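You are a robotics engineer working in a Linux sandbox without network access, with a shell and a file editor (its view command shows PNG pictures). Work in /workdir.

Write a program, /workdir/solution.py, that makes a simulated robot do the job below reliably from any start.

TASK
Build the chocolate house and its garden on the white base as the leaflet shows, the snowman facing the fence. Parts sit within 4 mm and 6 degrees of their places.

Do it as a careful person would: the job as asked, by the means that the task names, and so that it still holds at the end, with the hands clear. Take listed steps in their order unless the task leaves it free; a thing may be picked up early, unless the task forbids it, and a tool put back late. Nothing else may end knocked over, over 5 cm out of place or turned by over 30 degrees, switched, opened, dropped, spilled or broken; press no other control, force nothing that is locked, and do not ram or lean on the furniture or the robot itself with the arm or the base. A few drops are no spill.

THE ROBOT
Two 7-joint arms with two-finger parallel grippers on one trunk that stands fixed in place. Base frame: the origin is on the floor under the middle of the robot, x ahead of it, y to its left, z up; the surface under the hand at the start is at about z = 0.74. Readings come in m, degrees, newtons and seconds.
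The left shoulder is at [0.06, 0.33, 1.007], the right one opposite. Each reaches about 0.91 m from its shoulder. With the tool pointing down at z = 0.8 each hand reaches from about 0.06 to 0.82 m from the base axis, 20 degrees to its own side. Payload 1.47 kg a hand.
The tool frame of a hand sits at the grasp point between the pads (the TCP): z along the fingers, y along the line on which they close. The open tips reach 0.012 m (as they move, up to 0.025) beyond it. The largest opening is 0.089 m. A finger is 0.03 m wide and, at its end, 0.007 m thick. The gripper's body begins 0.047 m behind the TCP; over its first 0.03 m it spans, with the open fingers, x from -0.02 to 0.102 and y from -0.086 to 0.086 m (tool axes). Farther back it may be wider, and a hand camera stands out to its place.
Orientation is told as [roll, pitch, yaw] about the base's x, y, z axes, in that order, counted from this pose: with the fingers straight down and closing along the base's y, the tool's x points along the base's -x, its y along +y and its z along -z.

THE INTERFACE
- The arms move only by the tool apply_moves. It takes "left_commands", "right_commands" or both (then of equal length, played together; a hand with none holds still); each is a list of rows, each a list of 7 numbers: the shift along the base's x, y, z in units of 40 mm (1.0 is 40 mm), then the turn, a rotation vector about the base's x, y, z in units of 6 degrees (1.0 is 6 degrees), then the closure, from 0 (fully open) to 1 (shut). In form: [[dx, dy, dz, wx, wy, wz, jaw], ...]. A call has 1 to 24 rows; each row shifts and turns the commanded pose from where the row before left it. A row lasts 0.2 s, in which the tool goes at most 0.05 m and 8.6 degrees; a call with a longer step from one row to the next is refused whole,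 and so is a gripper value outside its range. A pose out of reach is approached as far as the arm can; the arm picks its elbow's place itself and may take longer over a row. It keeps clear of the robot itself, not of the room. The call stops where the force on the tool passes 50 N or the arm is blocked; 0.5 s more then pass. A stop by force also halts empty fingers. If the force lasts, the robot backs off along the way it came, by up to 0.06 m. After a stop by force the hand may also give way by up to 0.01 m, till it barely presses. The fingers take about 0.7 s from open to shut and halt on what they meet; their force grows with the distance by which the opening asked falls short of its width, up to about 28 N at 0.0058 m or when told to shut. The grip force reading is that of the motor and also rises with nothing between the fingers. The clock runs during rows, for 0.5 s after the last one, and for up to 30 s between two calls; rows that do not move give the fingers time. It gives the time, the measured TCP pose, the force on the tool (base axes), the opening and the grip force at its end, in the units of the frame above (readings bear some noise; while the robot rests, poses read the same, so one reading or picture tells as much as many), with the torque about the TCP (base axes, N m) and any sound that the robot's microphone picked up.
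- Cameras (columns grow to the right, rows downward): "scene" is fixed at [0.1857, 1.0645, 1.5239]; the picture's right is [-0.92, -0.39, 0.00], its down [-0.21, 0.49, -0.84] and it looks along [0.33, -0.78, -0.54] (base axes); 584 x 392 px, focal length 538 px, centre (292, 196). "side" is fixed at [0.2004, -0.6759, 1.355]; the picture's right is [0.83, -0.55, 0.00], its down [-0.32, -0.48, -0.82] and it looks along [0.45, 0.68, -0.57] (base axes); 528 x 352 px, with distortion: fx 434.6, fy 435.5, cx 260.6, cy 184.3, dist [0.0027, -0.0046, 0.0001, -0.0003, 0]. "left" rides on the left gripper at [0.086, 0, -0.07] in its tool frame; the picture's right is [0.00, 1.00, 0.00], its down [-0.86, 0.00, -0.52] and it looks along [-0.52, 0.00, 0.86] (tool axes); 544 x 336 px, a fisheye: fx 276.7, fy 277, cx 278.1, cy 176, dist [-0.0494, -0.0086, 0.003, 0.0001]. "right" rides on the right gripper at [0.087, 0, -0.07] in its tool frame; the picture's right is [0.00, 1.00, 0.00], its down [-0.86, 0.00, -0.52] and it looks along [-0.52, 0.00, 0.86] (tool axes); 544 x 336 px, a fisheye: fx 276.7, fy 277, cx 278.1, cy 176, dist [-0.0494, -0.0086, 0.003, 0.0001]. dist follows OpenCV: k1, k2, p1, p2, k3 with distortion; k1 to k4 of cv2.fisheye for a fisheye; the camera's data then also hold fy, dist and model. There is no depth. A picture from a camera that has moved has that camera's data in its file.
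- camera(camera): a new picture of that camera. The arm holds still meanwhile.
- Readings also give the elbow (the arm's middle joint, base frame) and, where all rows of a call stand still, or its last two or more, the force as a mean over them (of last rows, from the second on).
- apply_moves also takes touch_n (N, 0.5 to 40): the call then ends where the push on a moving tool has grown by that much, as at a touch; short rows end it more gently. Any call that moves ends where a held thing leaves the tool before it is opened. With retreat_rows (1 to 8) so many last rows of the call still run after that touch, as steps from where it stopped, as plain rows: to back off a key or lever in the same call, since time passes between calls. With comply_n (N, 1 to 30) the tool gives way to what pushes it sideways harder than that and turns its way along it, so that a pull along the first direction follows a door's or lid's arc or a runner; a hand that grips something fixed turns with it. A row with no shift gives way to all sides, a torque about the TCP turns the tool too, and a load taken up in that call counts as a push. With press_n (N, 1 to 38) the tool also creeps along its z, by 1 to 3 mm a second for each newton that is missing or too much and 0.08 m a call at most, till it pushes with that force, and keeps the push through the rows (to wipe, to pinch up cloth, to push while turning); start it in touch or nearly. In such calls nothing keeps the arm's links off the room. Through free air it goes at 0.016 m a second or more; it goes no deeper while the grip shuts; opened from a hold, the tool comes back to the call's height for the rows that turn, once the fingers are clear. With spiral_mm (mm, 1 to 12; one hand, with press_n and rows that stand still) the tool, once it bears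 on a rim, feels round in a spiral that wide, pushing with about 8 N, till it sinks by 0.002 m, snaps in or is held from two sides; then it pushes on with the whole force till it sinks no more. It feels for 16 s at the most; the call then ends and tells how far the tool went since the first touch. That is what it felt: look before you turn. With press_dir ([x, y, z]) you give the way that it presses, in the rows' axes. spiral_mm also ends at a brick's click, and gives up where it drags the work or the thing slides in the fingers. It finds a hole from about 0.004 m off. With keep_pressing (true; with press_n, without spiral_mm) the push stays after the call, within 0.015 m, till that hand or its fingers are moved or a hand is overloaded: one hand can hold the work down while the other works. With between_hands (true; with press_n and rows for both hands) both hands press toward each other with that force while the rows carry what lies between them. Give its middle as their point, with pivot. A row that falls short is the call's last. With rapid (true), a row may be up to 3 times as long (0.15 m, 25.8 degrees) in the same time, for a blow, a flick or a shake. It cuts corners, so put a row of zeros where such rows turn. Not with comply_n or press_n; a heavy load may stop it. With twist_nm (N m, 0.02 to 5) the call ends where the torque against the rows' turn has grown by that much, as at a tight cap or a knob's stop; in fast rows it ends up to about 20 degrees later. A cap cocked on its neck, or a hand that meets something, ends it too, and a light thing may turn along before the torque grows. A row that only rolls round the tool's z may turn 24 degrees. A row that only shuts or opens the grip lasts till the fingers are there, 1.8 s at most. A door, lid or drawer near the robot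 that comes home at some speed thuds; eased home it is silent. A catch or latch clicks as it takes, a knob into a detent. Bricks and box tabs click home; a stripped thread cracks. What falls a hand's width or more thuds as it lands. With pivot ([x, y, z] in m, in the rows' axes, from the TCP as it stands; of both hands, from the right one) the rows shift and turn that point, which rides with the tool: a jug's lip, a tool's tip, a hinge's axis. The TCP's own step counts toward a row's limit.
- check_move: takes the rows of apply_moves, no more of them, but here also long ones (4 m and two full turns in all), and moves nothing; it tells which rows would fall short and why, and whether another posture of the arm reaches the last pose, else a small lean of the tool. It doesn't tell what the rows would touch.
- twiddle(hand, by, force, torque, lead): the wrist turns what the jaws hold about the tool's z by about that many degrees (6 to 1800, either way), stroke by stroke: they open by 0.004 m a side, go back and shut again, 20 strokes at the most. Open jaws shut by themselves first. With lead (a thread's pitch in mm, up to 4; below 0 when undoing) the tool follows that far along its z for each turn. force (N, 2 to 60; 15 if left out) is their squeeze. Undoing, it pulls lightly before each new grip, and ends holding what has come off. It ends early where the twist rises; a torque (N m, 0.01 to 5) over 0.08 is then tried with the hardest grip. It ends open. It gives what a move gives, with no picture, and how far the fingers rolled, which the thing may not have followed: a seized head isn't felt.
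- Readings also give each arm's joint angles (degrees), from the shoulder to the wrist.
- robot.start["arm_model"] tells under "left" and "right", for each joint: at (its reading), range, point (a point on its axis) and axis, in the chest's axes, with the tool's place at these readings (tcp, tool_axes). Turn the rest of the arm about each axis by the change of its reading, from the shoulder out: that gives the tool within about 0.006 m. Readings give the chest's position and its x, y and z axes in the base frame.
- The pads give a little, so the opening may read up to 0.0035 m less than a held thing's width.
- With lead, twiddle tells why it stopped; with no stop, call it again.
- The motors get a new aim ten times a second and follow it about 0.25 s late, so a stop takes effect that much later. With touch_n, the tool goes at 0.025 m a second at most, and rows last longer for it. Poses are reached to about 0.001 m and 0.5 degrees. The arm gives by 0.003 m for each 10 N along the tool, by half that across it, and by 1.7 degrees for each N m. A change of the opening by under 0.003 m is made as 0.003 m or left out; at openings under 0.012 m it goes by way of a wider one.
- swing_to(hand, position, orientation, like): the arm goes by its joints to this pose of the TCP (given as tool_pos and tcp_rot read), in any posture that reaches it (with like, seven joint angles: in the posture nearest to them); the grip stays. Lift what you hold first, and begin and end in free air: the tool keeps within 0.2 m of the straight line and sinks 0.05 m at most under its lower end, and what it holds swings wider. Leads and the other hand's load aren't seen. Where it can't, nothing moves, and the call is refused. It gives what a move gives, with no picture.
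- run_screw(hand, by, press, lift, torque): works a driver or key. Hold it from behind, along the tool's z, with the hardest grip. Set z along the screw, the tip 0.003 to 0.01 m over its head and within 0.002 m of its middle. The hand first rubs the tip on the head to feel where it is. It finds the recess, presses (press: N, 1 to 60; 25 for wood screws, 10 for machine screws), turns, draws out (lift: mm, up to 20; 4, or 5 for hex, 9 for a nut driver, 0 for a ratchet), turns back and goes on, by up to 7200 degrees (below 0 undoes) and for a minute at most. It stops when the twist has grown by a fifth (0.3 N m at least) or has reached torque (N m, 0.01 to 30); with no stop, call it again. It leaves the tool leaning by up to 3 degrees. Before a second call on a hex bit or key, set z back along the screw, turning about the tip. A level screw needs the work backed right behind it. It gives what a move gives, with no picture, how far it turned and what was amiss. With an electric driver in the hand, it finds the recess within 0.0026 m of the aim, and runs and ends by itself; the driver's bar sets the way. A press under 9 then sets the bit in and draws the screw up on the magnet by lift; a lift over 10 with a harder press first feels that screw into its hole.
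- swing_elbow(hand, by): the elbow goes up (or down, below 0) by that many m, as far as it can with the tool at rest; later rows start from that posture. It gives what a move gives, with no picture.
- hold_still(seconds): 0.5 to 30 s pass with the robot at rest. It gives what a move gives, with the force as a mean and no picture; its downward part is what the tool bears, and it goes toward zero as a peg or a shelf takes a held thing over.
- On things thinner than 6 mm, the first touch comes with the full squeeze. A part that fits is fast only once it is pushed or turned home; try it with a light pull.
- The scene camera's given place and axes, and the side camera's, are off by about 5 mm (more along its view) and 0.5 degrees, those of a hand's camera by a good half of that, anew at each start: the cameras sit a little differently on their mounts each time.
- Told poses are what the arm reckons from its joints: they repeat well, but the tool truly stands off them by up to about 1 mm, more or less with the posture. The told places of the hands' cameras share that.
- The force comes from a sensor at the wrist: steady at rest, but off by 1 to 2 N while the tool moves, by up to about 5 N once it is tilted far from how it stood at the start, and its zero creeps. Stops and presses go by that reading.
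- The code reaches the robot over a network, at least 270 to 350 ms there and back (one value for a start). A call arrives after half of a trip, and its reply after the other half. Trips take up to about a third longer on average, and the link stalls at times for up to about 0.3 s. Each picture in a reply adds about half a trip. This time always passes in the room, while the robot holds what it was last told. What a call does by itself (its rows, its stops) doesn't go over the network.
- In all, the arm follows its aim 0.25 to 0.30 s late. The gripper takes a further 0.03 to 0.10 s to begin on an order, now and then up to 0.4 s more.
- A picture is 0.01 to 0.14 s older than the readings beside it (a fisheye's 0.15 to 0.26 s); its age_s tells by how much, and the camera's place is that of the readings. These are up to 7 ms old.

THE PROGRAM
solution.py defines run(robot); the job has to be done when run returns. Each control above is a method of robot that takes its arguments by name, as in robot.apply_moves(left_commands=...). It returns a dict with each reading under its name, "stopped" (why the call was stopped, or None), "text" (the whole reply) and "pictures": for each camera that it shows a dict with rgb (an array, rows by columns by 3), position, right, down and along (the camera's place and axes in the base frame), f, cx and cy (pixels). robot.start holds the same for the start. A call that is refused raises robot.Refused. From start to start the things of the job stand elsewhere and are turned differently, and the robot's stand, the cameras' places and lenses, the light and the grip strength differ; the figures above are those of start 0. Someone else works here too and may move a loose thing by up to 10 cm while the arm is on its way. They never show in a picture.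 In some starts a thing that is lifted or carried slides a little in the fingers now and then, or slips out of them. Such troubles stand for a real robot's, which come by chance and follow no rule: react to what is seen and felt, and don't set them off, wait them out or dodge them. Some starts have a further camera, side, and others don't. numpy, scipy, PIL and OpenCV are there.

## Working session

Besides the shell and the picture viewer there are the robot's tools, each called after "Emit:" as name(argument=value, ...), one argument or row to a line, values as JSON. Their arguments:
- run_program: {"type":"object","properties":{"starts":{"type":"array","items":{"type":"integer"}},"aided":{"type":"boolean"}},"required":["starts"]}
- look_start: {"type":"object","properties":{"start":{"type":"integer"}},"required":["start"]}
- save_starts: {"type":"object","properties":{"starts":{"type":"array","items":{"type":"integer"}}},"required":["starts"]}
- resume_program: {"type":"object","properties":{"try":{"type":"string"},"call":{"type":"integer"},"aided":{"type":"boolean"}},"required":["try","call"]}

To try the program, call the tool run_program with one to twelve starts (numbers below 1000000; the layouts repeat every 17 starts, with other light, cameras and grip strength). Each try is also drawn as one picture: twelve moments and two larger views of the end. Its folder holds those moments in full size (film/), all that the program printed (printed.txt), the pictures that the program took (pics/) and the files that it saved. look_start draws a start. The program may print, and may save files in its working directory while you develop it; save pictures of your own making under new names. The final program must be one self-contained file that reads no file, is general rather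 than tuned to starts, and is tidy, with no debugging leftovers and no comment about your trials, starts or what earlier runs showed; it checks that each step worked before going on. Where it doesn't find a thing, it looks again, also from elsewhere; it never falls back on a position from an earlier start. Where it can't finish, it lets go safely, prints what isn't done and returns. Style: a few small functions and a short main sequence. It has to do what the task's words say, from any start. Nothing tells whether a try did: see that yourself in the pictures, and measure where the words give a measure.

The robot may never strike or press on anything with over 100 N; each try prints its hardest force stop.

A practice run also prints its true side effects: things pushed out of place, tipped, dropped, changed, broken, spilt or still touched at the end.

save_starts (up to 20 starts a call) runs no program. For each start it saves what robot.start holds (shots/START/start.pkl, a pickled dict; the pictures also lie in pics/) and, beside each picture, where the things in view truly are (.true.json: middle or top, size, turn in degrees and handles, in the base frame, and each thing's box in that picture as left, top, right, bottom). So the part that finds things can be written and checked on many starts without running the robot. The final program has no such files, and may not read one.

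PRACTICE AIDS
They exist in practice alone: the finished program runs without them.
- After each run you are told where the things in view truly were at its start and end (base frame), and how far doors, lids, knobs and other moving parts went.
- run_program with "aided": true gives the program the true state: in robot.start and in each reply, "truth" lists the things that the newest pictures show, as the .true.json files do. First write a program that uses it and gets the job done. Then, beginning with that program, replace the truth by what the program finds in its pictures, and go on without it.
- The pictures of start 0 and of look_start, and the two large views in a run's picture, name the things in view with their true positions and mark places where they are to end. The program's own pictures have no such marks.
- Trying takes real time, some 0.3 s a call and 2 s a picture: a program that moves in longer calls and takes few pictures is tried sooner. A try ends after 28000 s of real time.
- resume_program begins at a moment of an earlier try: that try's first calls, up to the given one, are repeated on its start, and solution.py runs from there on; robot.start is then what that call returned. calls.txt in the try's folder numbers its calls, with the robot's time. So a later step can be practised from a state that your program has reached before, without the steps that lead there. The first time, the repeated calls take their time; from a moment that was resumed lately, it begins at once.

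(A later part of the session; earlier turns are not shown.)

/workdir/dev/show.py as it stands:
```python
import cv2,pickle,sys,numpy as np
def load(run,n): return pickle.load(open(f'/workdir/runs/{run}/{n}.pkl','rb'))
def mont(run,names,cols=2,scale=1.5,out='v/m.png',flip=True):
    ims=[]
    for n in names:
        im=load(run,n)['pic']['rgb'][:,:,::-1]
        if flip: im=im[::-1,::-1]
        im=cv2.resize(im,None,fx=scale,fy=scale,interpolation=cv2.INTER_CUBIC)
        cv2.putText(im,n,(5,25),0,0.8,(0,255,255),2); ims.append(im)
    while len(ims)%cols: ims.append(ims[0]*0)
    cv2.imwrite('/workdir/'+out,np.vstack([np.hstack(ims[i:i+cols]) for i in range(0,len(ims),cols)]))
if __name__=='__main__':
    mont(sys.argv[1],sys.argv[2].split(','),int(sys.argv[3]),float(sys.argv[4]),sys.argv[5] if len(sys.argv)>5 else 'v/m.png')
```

View /workdir/v/m1.png

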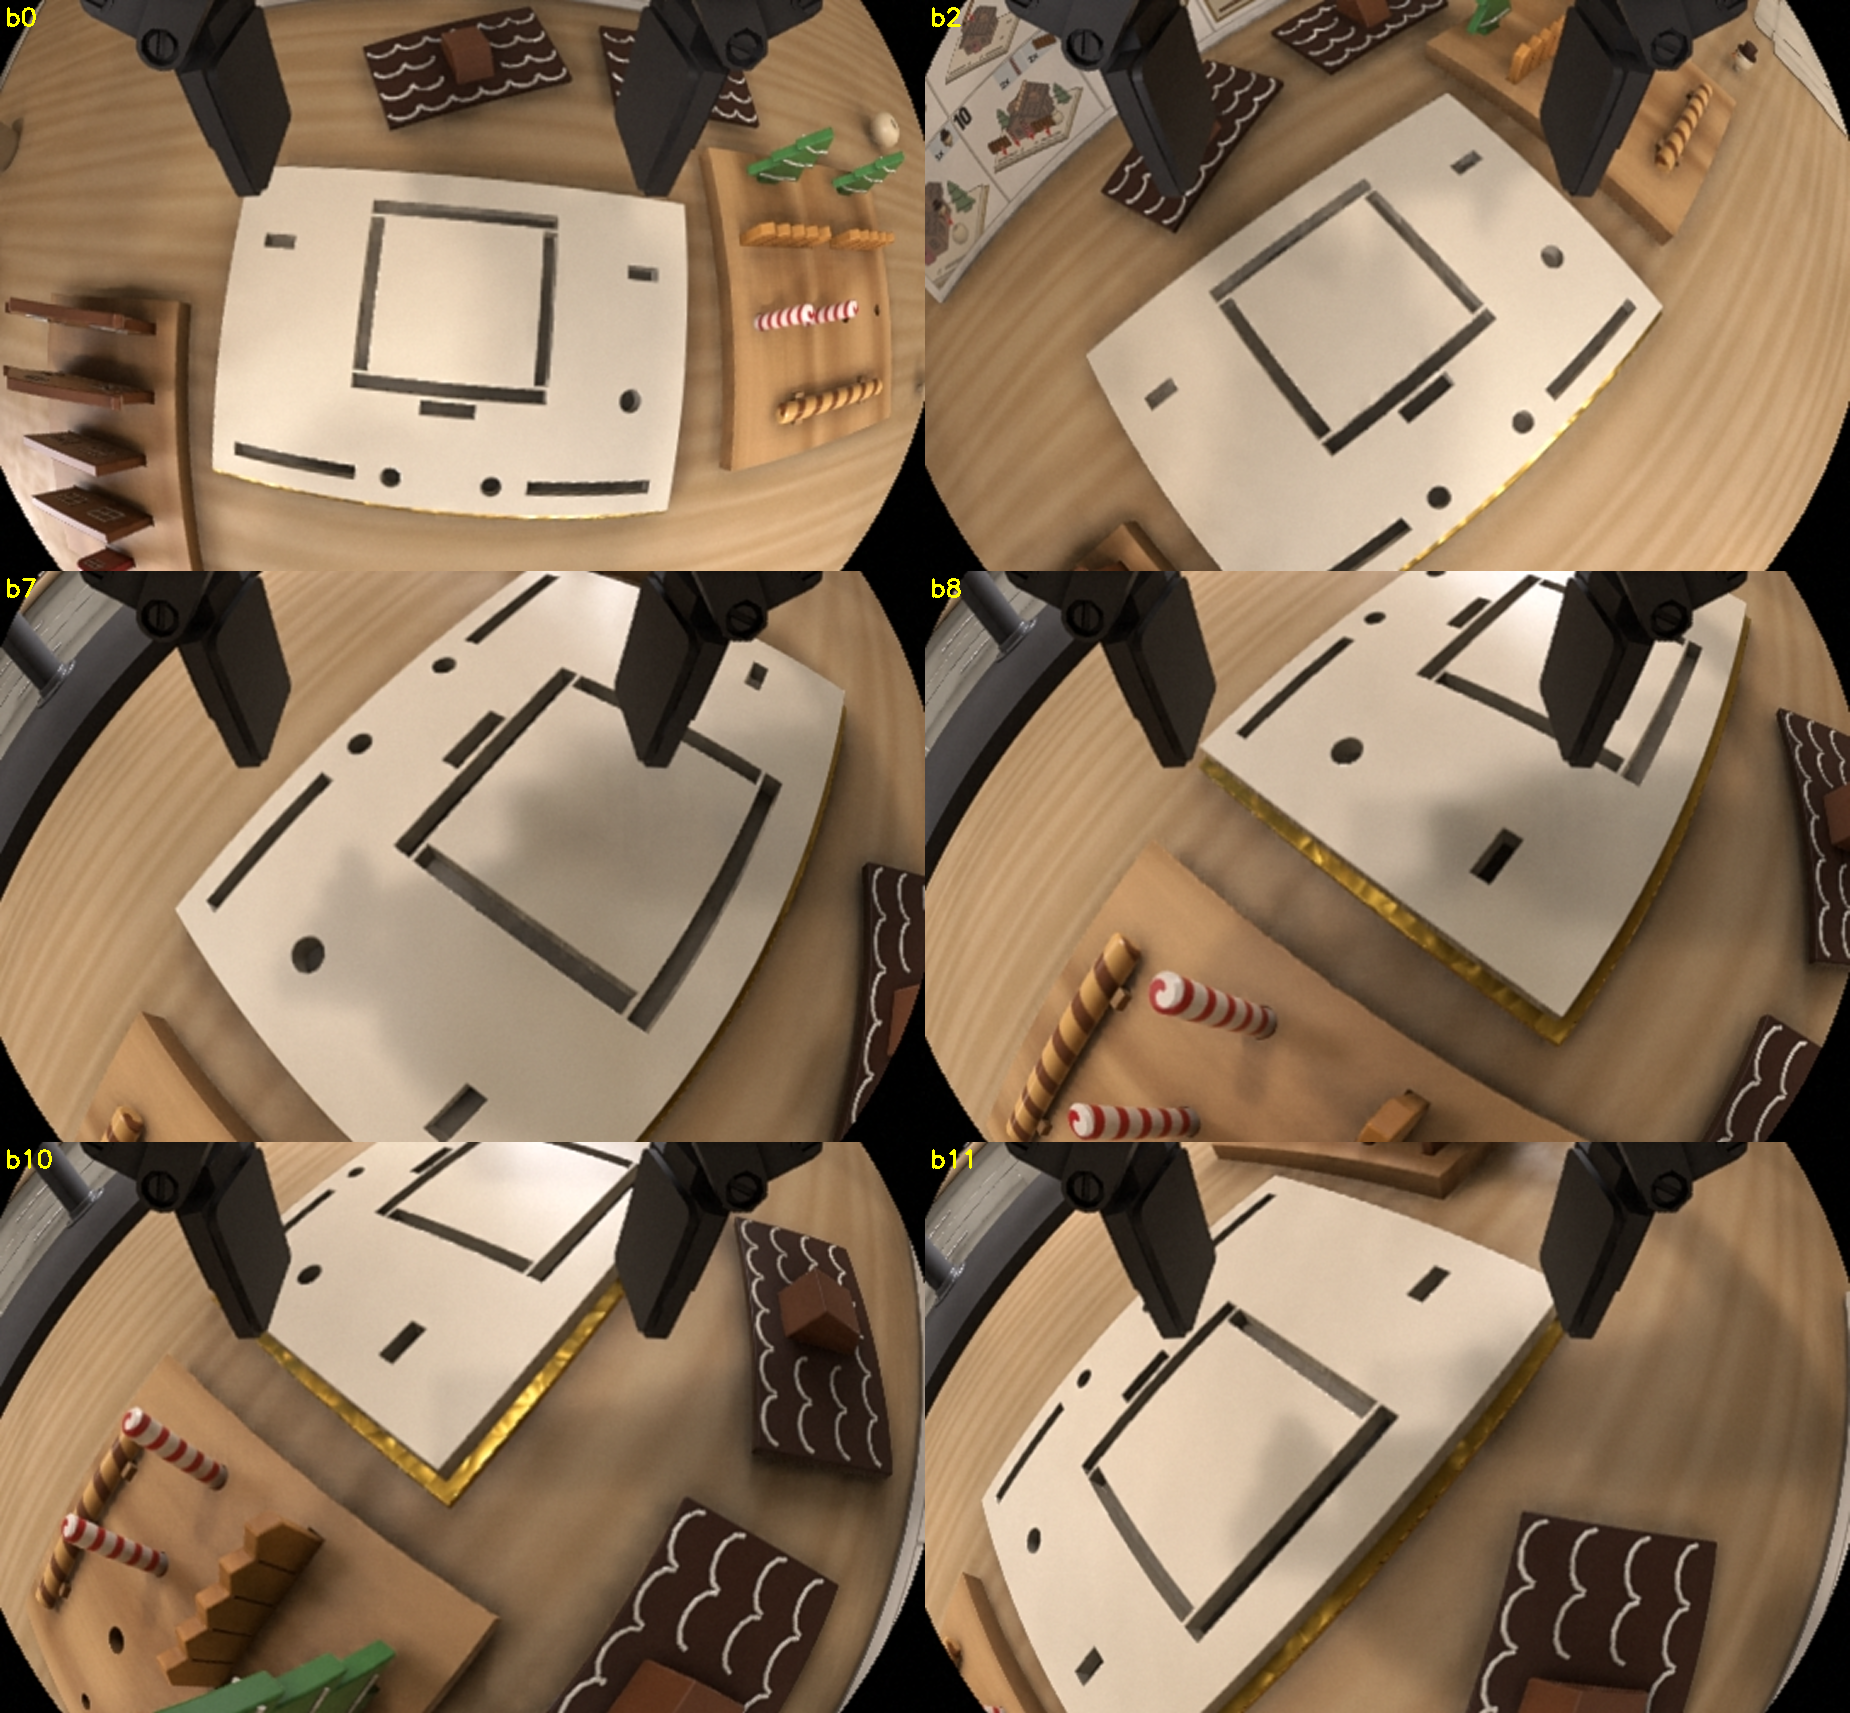

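View /workdir/v/m2.png

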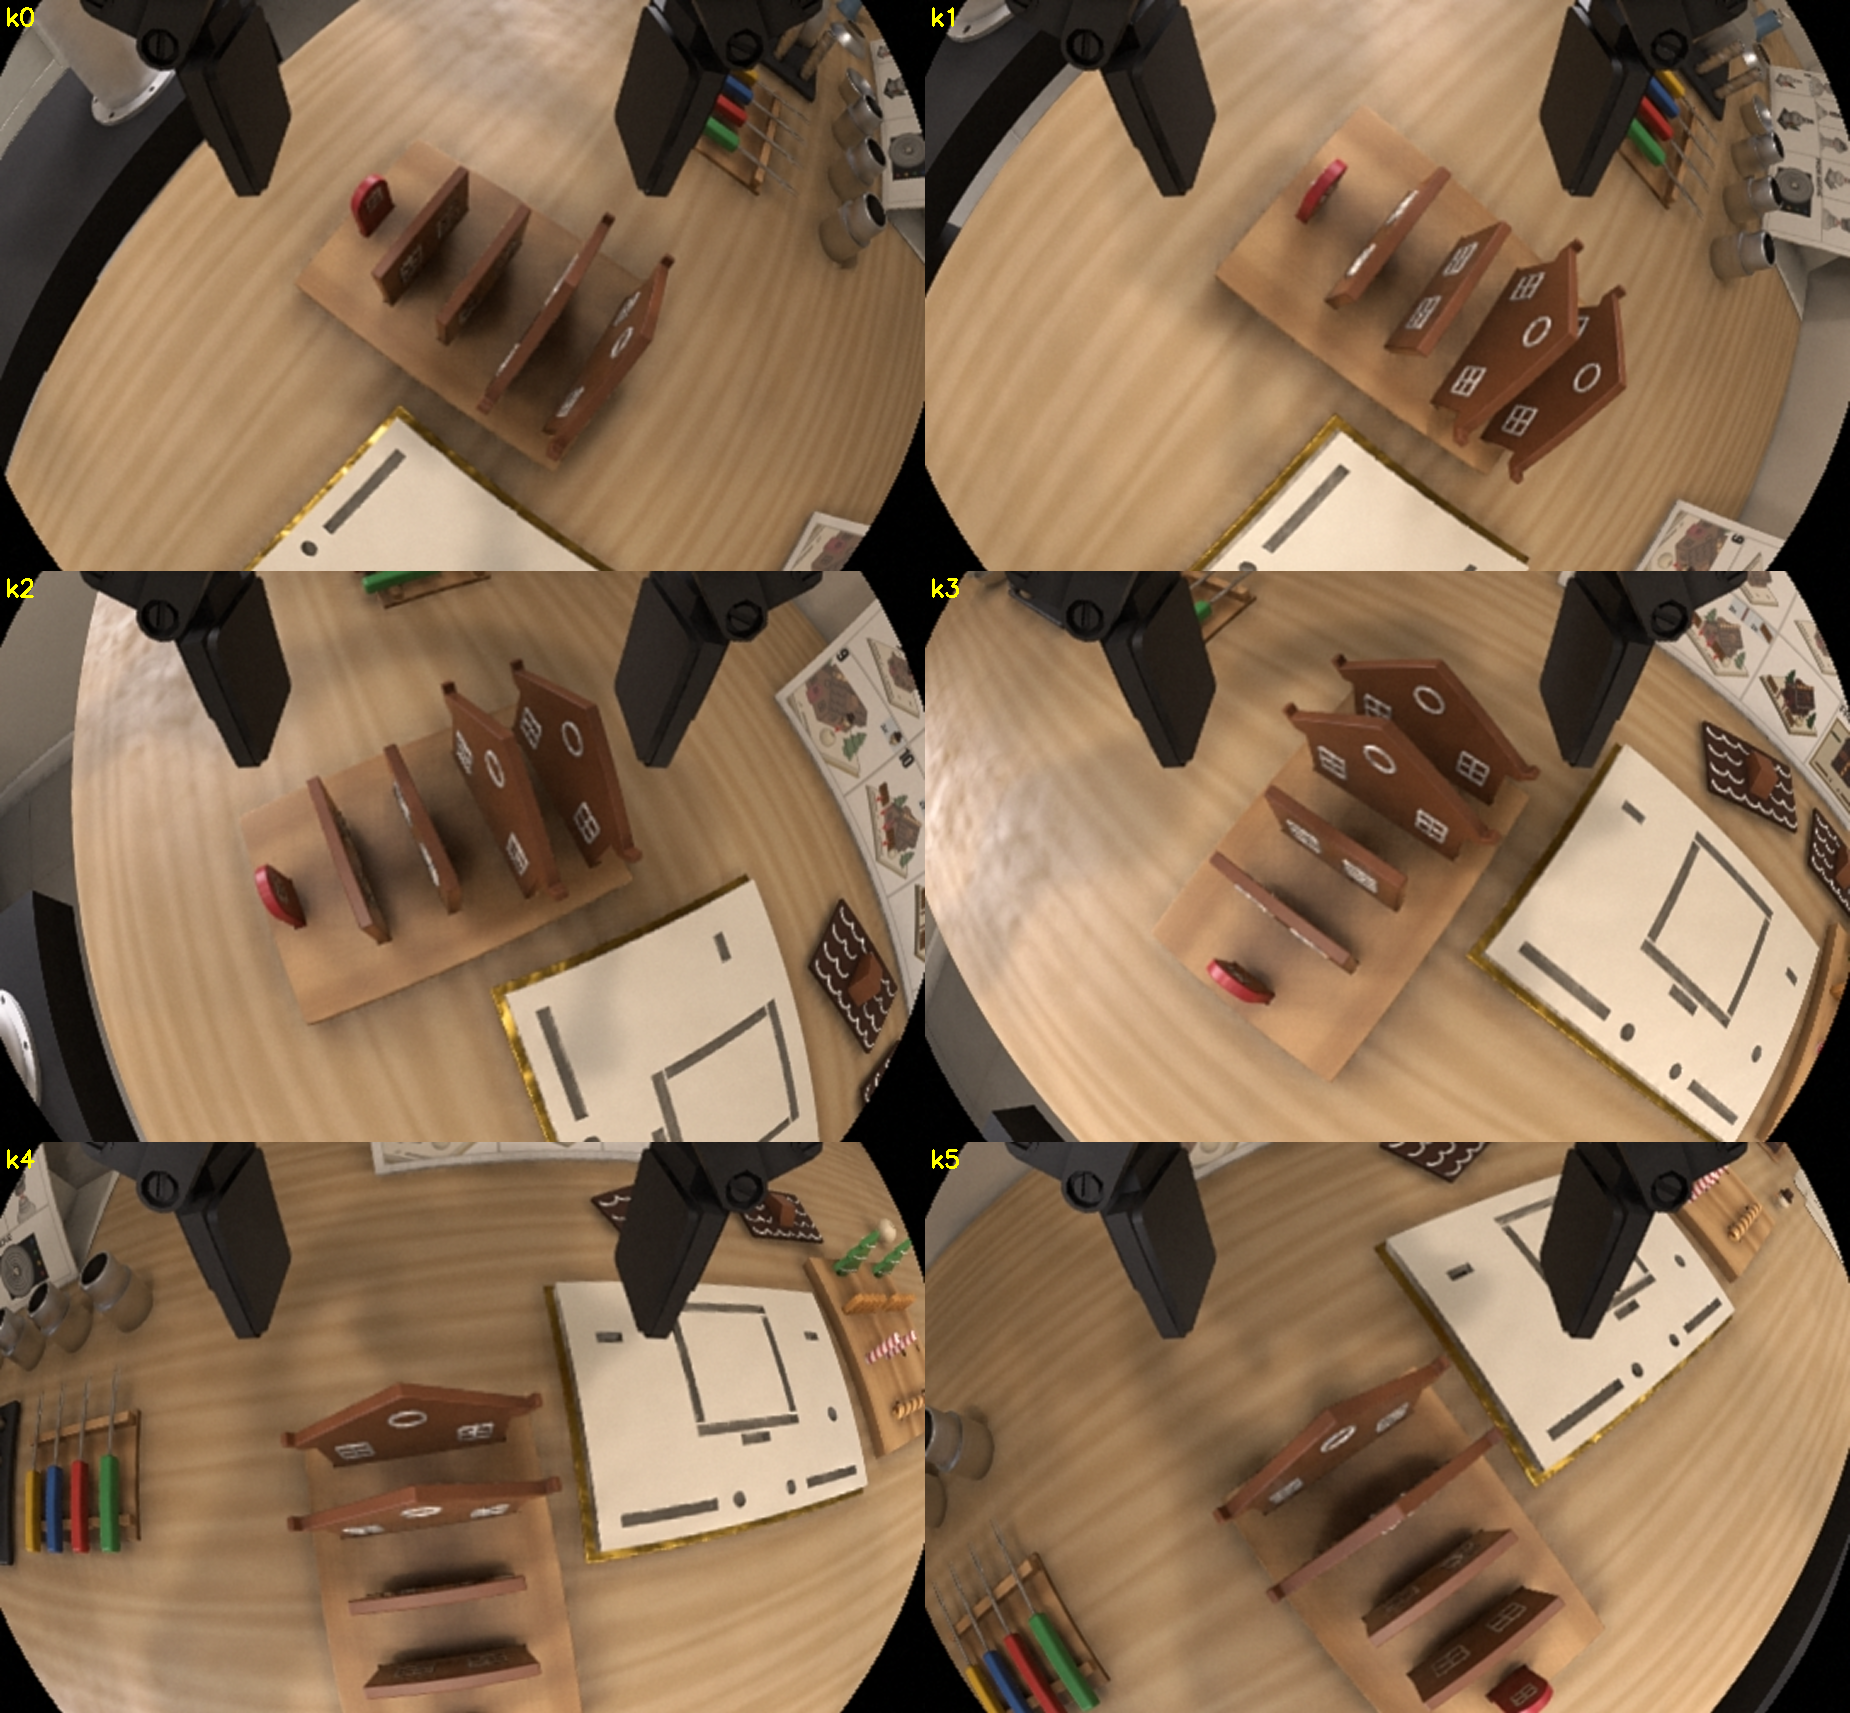

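```bash
cd /workdir; python3 dev/show.py 003_start0 t1,t2,t3,t5,t6,f1 2 1.7 v/m1.png; python3 - <<'EOF'
import sys; sys.path.insert(0,'dev')
from show import *
ims=[]
for n in ['h0','h1','h2','h3','s0','s1']:
    im=load('003_start0',n)['pic']['rgb'][::-1,::-1,::-1]
    c=im[150:290,196:336]
    ims.append(cv2.resize(c,None,fx=4,fy=4,interpolation=cv2.INTER_CUBIC))
cv2.imwrite('v/m2.png',np.vstack([np.hstack(ims[:3]),np.hstack(ims[3:])]))
EOF
```

```text
(no output)
```

View /workdir/v/m1.png

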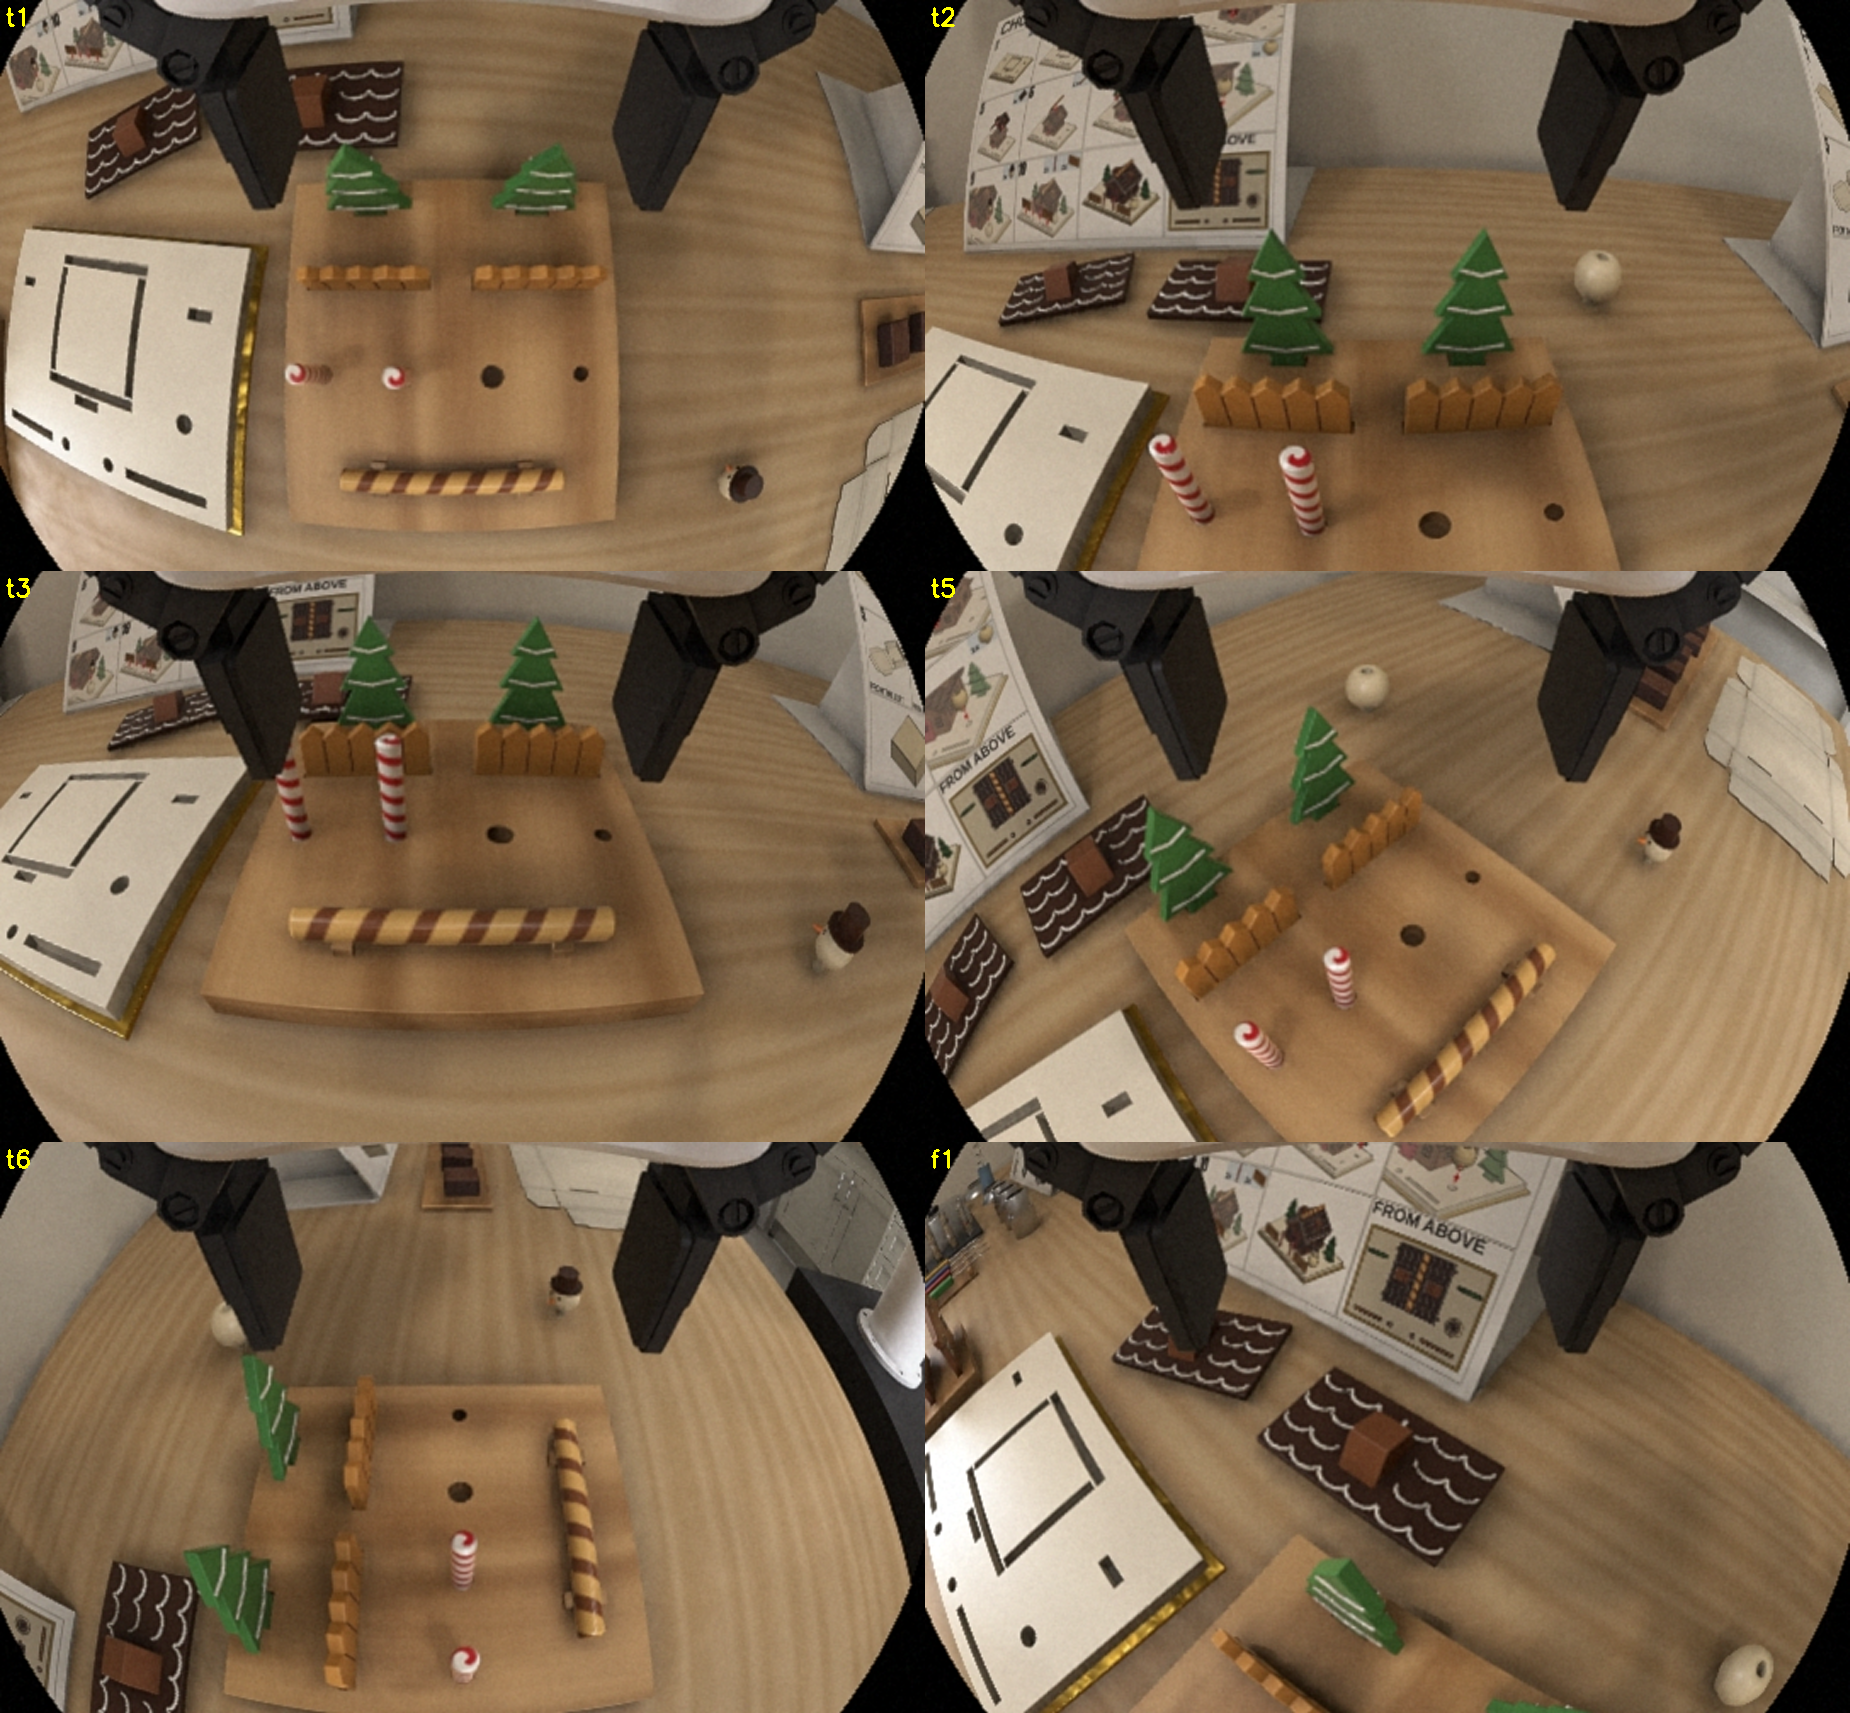

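View /workdir/v/m2.png

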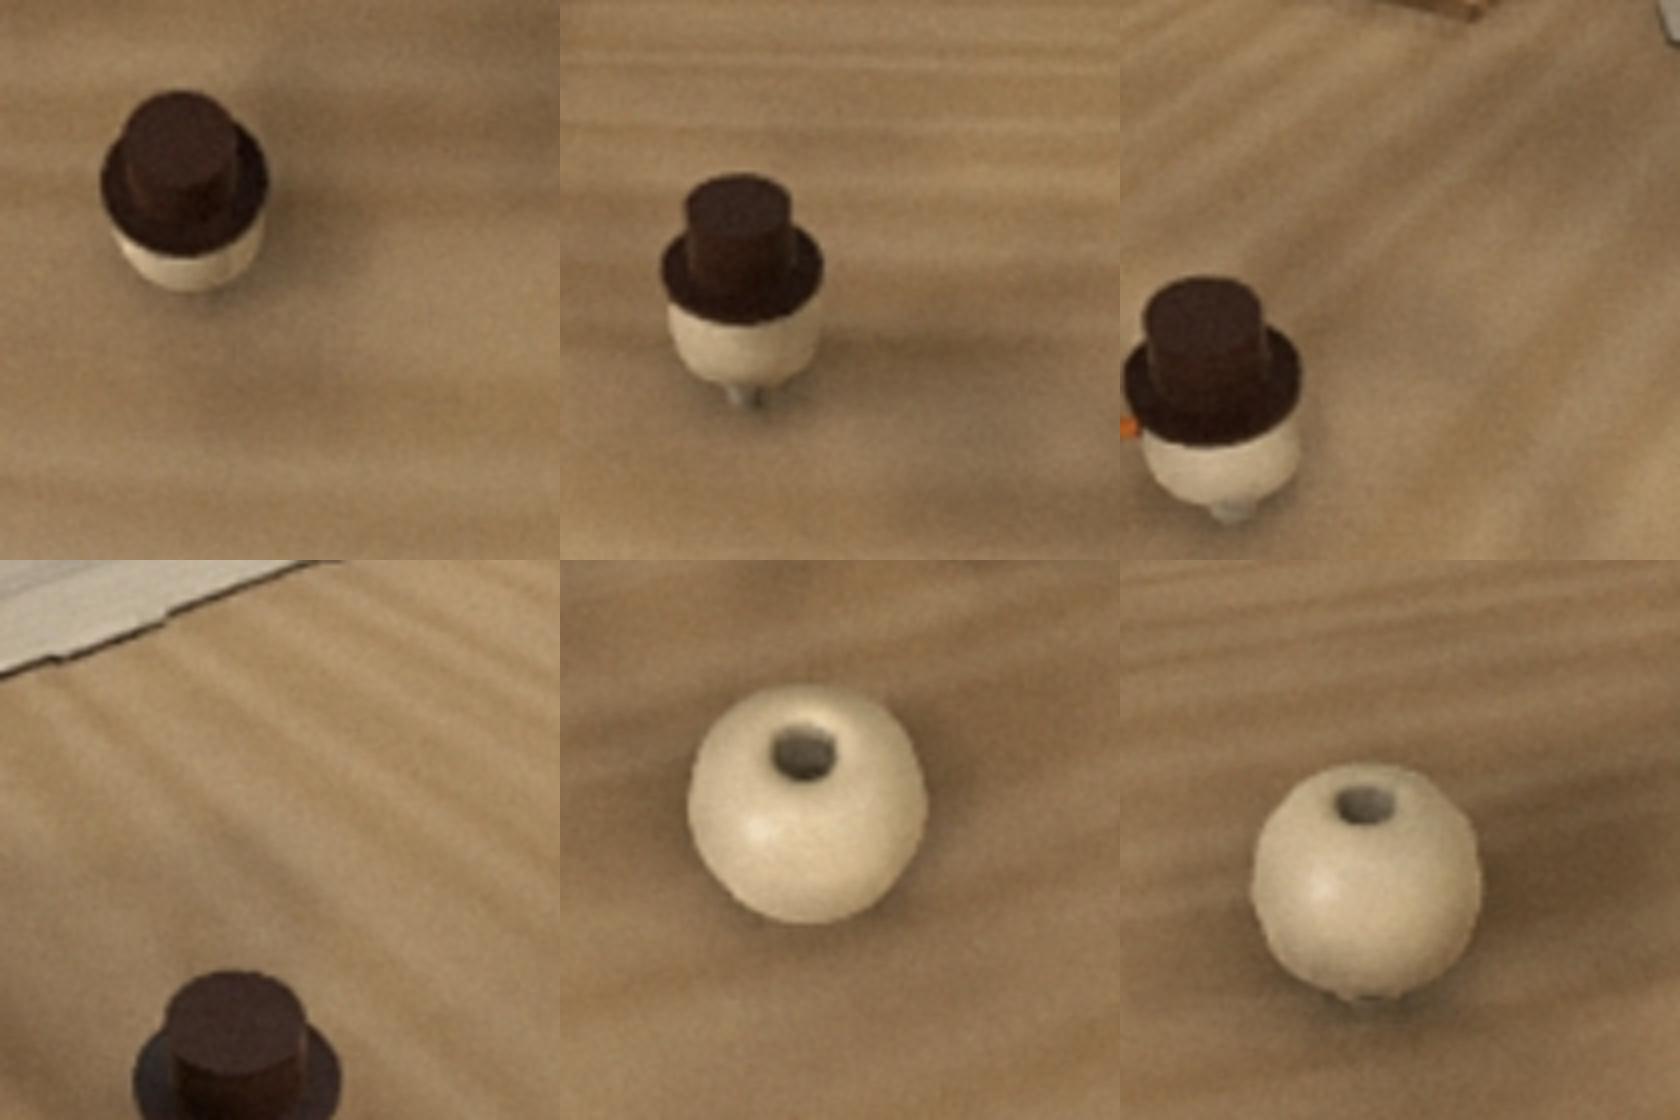

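```bash
cd /workdir; cat > dev/cam.py <<'EOF'
import numpy as np, cv2, pickle
from scipy.spatial.transform import Rotation as Rot
from scipy import ndimage as ndi
from scipy.optimize import least_squares
def load(run,n): return pickle.load(open(f'/workdir/runs/{run}/{n}.pkl','rb'))
class View:
    def __init__(s,pic,corr=None):
        s.rgb=pic['rgb']; s.pic=pic
        A=np.array([pic['right'],pic['down'],pic['along']],float).T
        u,_,vt=np.linalg.svd(A); s.A0=u@vt; s.c0=np.array(pic['position'],float)
        s.f=np.array([pic['f'],pic.get('fy',pic['f'])]); s.cc=np.array([pic['cx'],pic['cy']])
        s.k=np.array(pic.get('dist',[0,0,0,0,0])); s.fish=pic.get('model')=='fisheye'
        s.set(np.zeros(6) if corr is None else corr)
    def set(s,corr):
        s.c=s.c0+s.A0@corr[:3]; s.A=s.A0@Rot.from_rotvec(corr[3:6]).as_matrix()
    def proj(s,P):
        q=(np.asarray(P,float)-s.c)@s.A
        r=np.hypot(q[...,0],q[...,1])+1e-12
        if s.fish:
            t=np.arctan2(r,q[...,2]); t2=t*t; k=s.k
            d=t*(1+t2*(k[0]+t2*(k[1]+t2*(k[2]+t2*k[3]))))
            return q[...,:2]*(d/r)[...,None]*s.f+s.cc
        x=q[...,:2]/q[...,2:]; r2=(x*x).sum(-1,keepdims=True)
        return x*(1+s.k[0]*r2+s.k[1]*r2*r2)*s.f+s.cc
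    def ray(s,uv):
        x=(np.asarray(uv,float)-s.cc)/s.f; d=np.hypot(x[...,0],x[...,1])+1e-12
        if s.fish:
            t=d.copy(); k=s.k
            for _ in range(8):
                t2=t*t; t=d/(1+t2*(k[0]+t2*(k[1]+t2*(k[2]+t2*k[3]))))
            q=np.concatenate([x*(np.sin(t)/d)[...,None],np.cos(t)[...,None]],-1)
        else:
            q=np.concatenate([x,np.ones_like(d)[...,None]],-1); q/=np.linalg.norm(q,axis=-1,keepdims=True)
        return q@s.A.T
    def onz(s,uv,z):
        d=s.ray(uv); return s.c+d*((z-s.c[2])/d[...,2])[...,None]
    def rect(s,o,ex,ey,xr,yr,res):
        xs=np.arange(xr[0],xr[1]+1e-9,res); ys=np.arange(yr[1],yr[0]-1e-9,-res)
        P=np.array(o)+xs[None,:,None]*np.array(ex)+ys[:,None,None]*np.array(ey)
        uv=s.proj(P).astype(np.float32)
        return cv2.remap(s.rgb,uv[...,0],uv[...,1],cv2.INTER_CUBIC)
def grid(im,xr,yr,res,step=0.01):
    im=np.ascontiguousarray(im[:,:,::-1]); ov=im.copy()
    for x in np.arange(np.ceil(xr[0]/step-1e-6),xr[1]/step+1e-6)*step:
        u=int(round((x-xr[0])/res)); cv2.line(ov,(u,0),(u,im.shape[0]),(255,255,0),1)
    for y in np.arange(np.ceil(yr[0]/step-1e-6),yr[1]/step+1e-6)*step:
        v=int(round((yr[1]-y)/res)); cv2.line(ov,(0,v),(im.shape[1],v),(255,255,0),1)
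    im=cv2.addWeighted(im,0.75,ov,0.25,0)
    for x in np.arange(np.ceil(xr[0]/step-1e-6),xr[1]/step+1e-6)*step:
        cv2.putText(im,str(int(round(x*1000))),(int((x-xr[0])/res)-10,12),0,0.38,(255,0,0),1)
    for y in np.arange(np.ceil(yr[0]/step-1e-6),yr[1]/step+1e-6)*step:
        cv2.putText(im,str(int(round(y*1000))),(0,int((yr[1]-y)/res)+4),0,0.38,(255,0,0),1)
    return im
EOF
python3 - <<'EOF'
import sys; sys.path.insert(0,'dev')
from cam import *
v=View(load('003_start0','b0')['pic'])
a=np.radians(-95); ex=[np.cos(a),np.sin(a),0]; ey=[-np.sin(a),np.cos(a),0]
xr,yr,res=(-0.145,0.145),(-0.105,0.105),0.0002
im=v.rect([0.586,0.114,0.756],ex,ey,xr,yr,res)
cv2.imwrite('v/m1.png',grid(im,xr,yr,res))
EOF
```

```text
(no output)
```

View /workdir/v/m1.png

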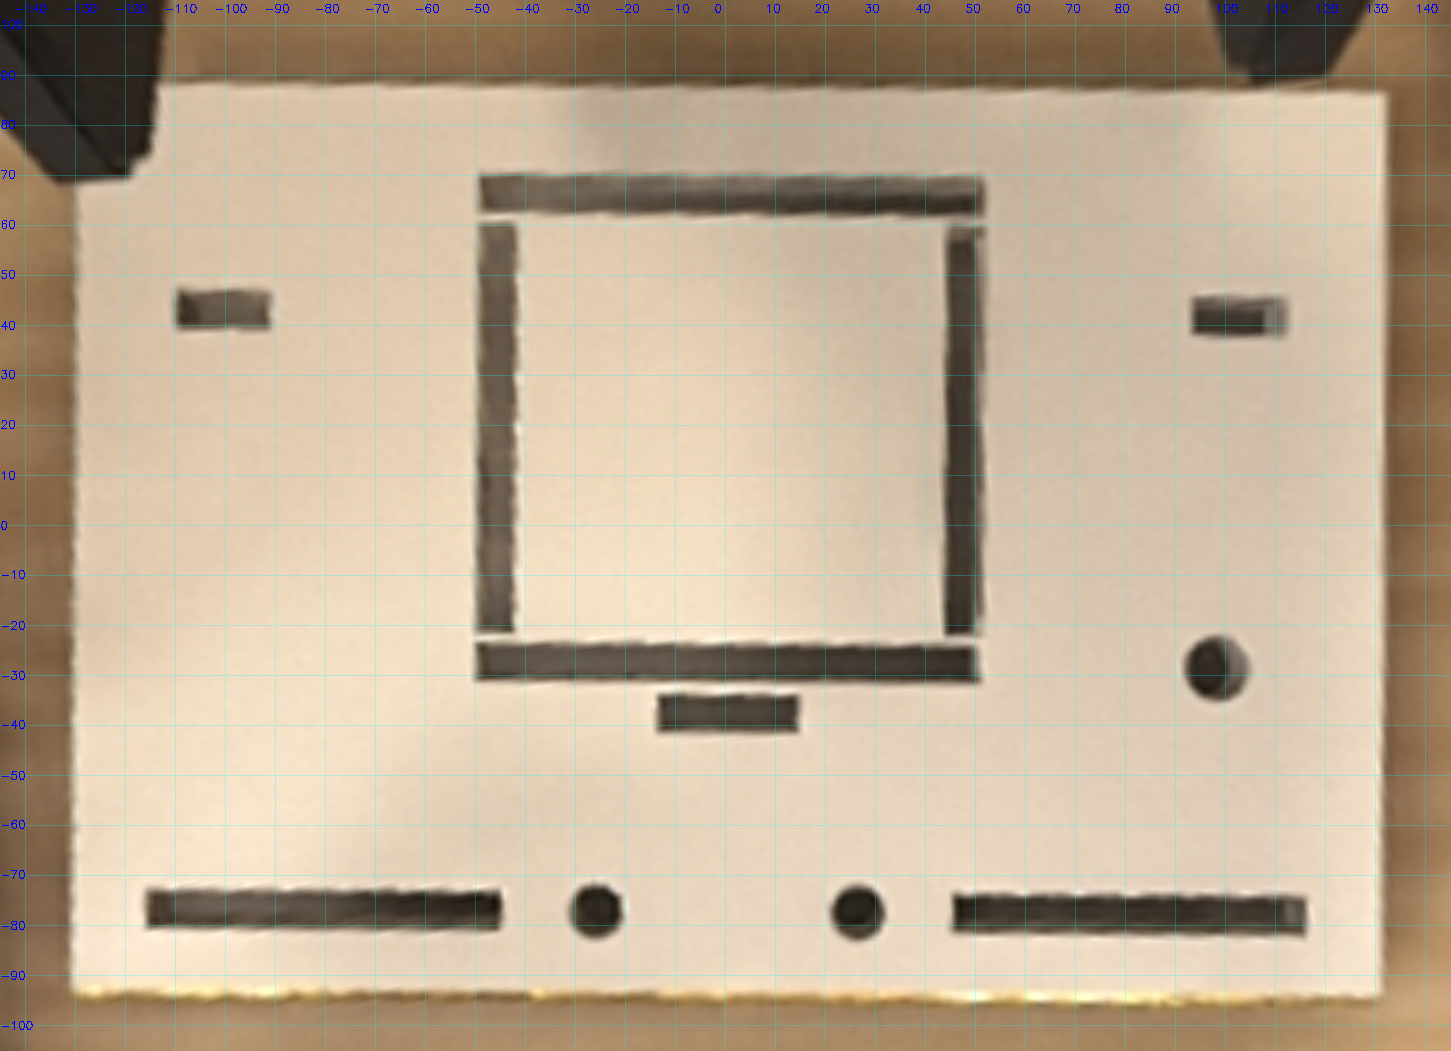

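```bash
cd /workdir; cat > dev/ba.py <<'EOF'
import sys; sys.path.insert(0,'/workdir/dev')
from cam import *
names=['gF','gB','sL','sR','door','tL','tR','fL','fR']
rects=np.array([[0,-24,50.3,3.9],[0,69,50.3,3.9],[-46.5,22.5,3.9,40.8],[46.5,22.5,3.9,40.8],[0,-34.5,14.3,3.9],[-100,45,9.4,3.9],[100,45,9.4,3.9],[-80,-74,35.3,3.9],[80,-74,35.3,3.9]])/1000
circs=np.array([[97,-25,6.5],[-26,-74,5.4],[26,-74,5.4]])/1000
def samples():
    S=[]
    for i,r in enumerate(rects):
        for ax in (0,1):
            n=max(2,int(r[2+(1-ax)]*2/0.004))
            for sg in (-1,1):
                h=r[2+(1-ax)]
                for t in np.linspace(-1+0.002/h,1-0.002/h,n): S.append((0,i,ax,sg,t))
    for i,c in enumerate(circs):
        for a in np.arange(16)*np.pi/8: S.append((1,i,0,0,a))
    for ax in (0,1):
        for sg in (-1,1):
            for t in np.linspace(-.95,.95,20): S.append((2,0,ax,sg,t))
    return np.array(S)
S=samples()
def pts(rects,circs,top):
    P=np.zeros((len(S),3)); N=np.zeros((len(S),3))
    for j,(k,i,ax,sg,t) in enumerate(S):
        i=int(i);ax=int(ax)
        if k==0:
            P[j,:2]=rects[i,:2]; P[j,ax]+=sg*rects[i,2+ax]; P[j,1-ax]+=t*rects[i,3-ax]; N[j,ax]=sg
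        elif k==1:
            N[j,:2]=np.cos(t),np.sin(t); P[j,:2]=circs[i,:2]+circs[i,2]*N[j,:2]
        else:
            P[j,ax]=sg*top[ax]; P[j,1-ax]=t*top[1-ax]; N[j,ax]=-sg
    return P,N
def measure(v,P,N,reach):
    g=v.rgb.astype(np.float32).mean(2)
    uv=v.proj(P); T=np.cross(N,[0,0,1]); t=v.proj(P+T*1e-4)-uv; t/=np.linalg.norm(t,axis=1,keepdims=True)
    n=np.stack([t[:,1],-t[:,0]],1); n*=np.sign(((v.proj(P+N*1e-4)-uv)*n).sum(1))[:,None]
    s=np.arange(-reach-1.5,reach+1.51,0.25)
    q=uv[:,None]+s[None,:,None]*n[:,None]
    pr=sum(ndi.map_coordinates(g,[q[...,1]+o*t[:,None,1],q[...,0]+o*t[:,None,0]],order=3,cval=np.nan) for o in (-1,0,1))/3
    d=ndi.gaussian_filter1d(np.nan_to_num(pr),2,axis=1,order=1)*4
    k=d[:,6:-6].argmax(1)+6; j=np.arange(len(P))
    a,b,c=d[j,k-1],d[j,k],d[j,k+1]
    off=s[k]+0.25*np.clip(0.5*(a-c)/(a-2*b+c-1e-9),-1,1)
    ok=(b>8)&np.isfinite(pr).all(1)&(k>6)&(k<len(s)-7)&(pr[:,-1]>90)
    return uv+off[:,None]*n,n,ok
def pose(b):
    return Rot.from_euler('z',b[3]).as_matrix(),b[:3]
if __name__=='__main__':
    vs=[View(load('003_start0',n)['pic']) for n in ['b0','b1','b2','b3','b6','b7','b8','b9','b10','b11','k2','k3','k4','k5']]
    top=np.array([.13,.09])
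    x=np.r_[np.zeros(6),0.586,0.114,0.756,np.radians(-95)]
    P,N=pts(rects,circs,top)
    for reach in (7,5,3,2):
        R,t=pose(x[6:]); M=[]
        for v in vs: v.set(x[:6]); M.append(measure(v,P@R.T+t,N@R.T,reach))
        def f(x):
            R,t=pose(x[6:]); out=[]
            for v,(m,n,ok) in zip(vs,M):
                v.set(x[:6]); out.append((((v.proj(P@R.T+t)-m)*n).sum(1))[ok])
            return np.concatenate(out)
        r=least_squares(f,x,loss='cauchy',f_scale=max(.4,reach/5),x_scale=1e-3); x=r.x
        print(reach,np.round(x[:3]*1e3,2),np.round(np.degrees(x[3:6]),2),np.round(x[6:9],4),np.degrees(x[9]).round(2),np.median(abs(r.fun)),len(r.fun))
    # free pattern, per-view offsets
    nv=len(vs); y=np.r_[x,rects.ravel(),circs.ravel(),top,np.zeros(6*nv),0,0]
    for reach in (2,1.5):
        def un(y): return y[10:46].reshape(-1,4),y[46:55].reshape(-1,3),y[55:57],y[57:-2].reshape(-1,6)
        cc0=[v.cc.copy() for v in vs] if reach==2 else cc0
        re,ci,tp,pv=un(y); P,N=pts(re,ci,tp); R,t=pose(y[6:10]); M=[]
        for v,p,c in zip(vs,pv,cc0): v.cc=c+y[-2:]*1000; v.set(y[:6]+p); M.append(measure(v,P@R.T+t,N@R.T,reach))
        def f(y):
            re,ci,tp,pv=un(y); P,N=pts(re,ci,tp); R,t=pose(y[6:10]); out=[]
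            for v,p,c,(m,n,ok) in zip(vs,pv,cc0,M):
                v.cc=c+y[-2:]*1000;v.set(y[:6]+p); out.append((((v.proj(P@R.T+t)-m)*n).sum(1))[ok])
            out.append((pv/[5e-4,5e-4,5e-4,1e-3,1e-3,1e-3]).ravel()*0.4)
            out.append(np.array([re[:,0].sum()+ci[1:,0].sum(), re[7,1]+re[8,1]+.148, re[7,1]-re[8,1]])*1e5)
            return np.concatenate(out)
        r=least_squares(f,y,loss='soft_l1',f_scale=.2,x_scale=1e-3,max_nfev=12); y=r.x
        re,ci,tp,pv=un(y)
        print(np.round(y[:3]*1e3,2),np.round(np.degrees(y[3:6]),2),np.round(y[6:9],4),np.degrees(y[9]).round(2),np.median(abs(r.fun)),'cc',y[-2:]*1000)
    for n,q in zip(names,re): print(n,np.round(q*1000*[1,1,2,2],2))
    print(np.round(ci*1000*[1,1,2],2),tp*2000); print(np.round(pv*1000,2))
EOF
time python3 dev/ba.py
```

```text
7 [0.6  1.7  1.58] [-0.04 -0.01 -0.03] [0.5848 0.1138 0.7566] -95.37 0.23941090721257302 4957
5 [0.59 1.71 1.53] [-0.04 -0.   -0.04] [0.5848 0.1138 0.7566] -95.36 0.22073271897673882 4953
3 [0.57 1.72 1.5 ] [-0.03 -0.   -0.04] [0.5848 0.1138 0.7566] -95.36 0.21536785374656467 4976
2 [0.58 1.75 1.42] [-0.03 -0.   -0.04] [0.5848 0.1138 0.7567] -95.36 0.2121001608783541 5047
[0.67 1.7  1.36] [-0.06  0.05 -0.01] [0.585  0.1137 0.7566] -95.4 0.08866355024632025 cc [0.28204085 0.05130744]
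[0.67 1.7  1.47] [-0.05  0.04 -0.01] [0.585  0.1137 0.7566] -95.41 0.08563333386559319 cc [0.2585533  0.03603534]
gF [ -0.   -24.5  100.61   7.55]
gB [1.0000e-02 6.8560e+01 1.0072e+02 7.6500e+00]
sL [-46.52  22.12   7.63  81.64]
sR [46.53 21.99  7.73 81.48]
door [ 3.000e-02 -3.448e+01  2.846e+01  7.580e+00]
tL [-101.01   45.11   18.59    7.65]
tR [101.06  45.06  18.73   7.74]
fL [-80.07 -74.    70.62   7.61]
fR [ 80.03 -74.    70.52   7.59]
[[ 97.04 -24.92  12.64]
 [-26.06 -73.96  10.59]
 [ 25.99 -73.95  10.54]] [260.23186131 180.12597645]
[[-0.17 -0.16 -0.18 -0.57 -0.5   0.47]
 [-0.03 -0.03 -0.17 -0.99 -0.25 -0.68]
 [ 0.05  0.13 -0.1  -0.22 -0.04 -0.04]
 [-0.01  0.02 -0.14  0.09 -0.04 -0.01]
 [-0.15  0.08  0.02  0.25  0.    0.18]
 [-0.01 -0.04  0.35  0.65  0.18 -0.14]
 [ 0.01 -0.12  0.16  0.54  0.62 -0.36]
 [-0.09  0.14  0.27  0.22 -0.15  0.05]
 [ 0.06 -0.16  0.11  0.06  0.3   0.15]
 [-0.04 -0.19  0.16  0.19  0.22  0.16]
 [-0.02  0.01 -0.    0.24 -0.25 -0.08]
 [ 0.14  0.01 -0.02  0.12 -0.31  0.12]
 [ 0.1   0.17 -0.15 -0.58 -0.19  0.16]
 [ 0.16  0.12 -0.14 -0.94  1.   -0.16]]
real	0m9.214s
user	0m12.409s
sys	0m0.200s
```

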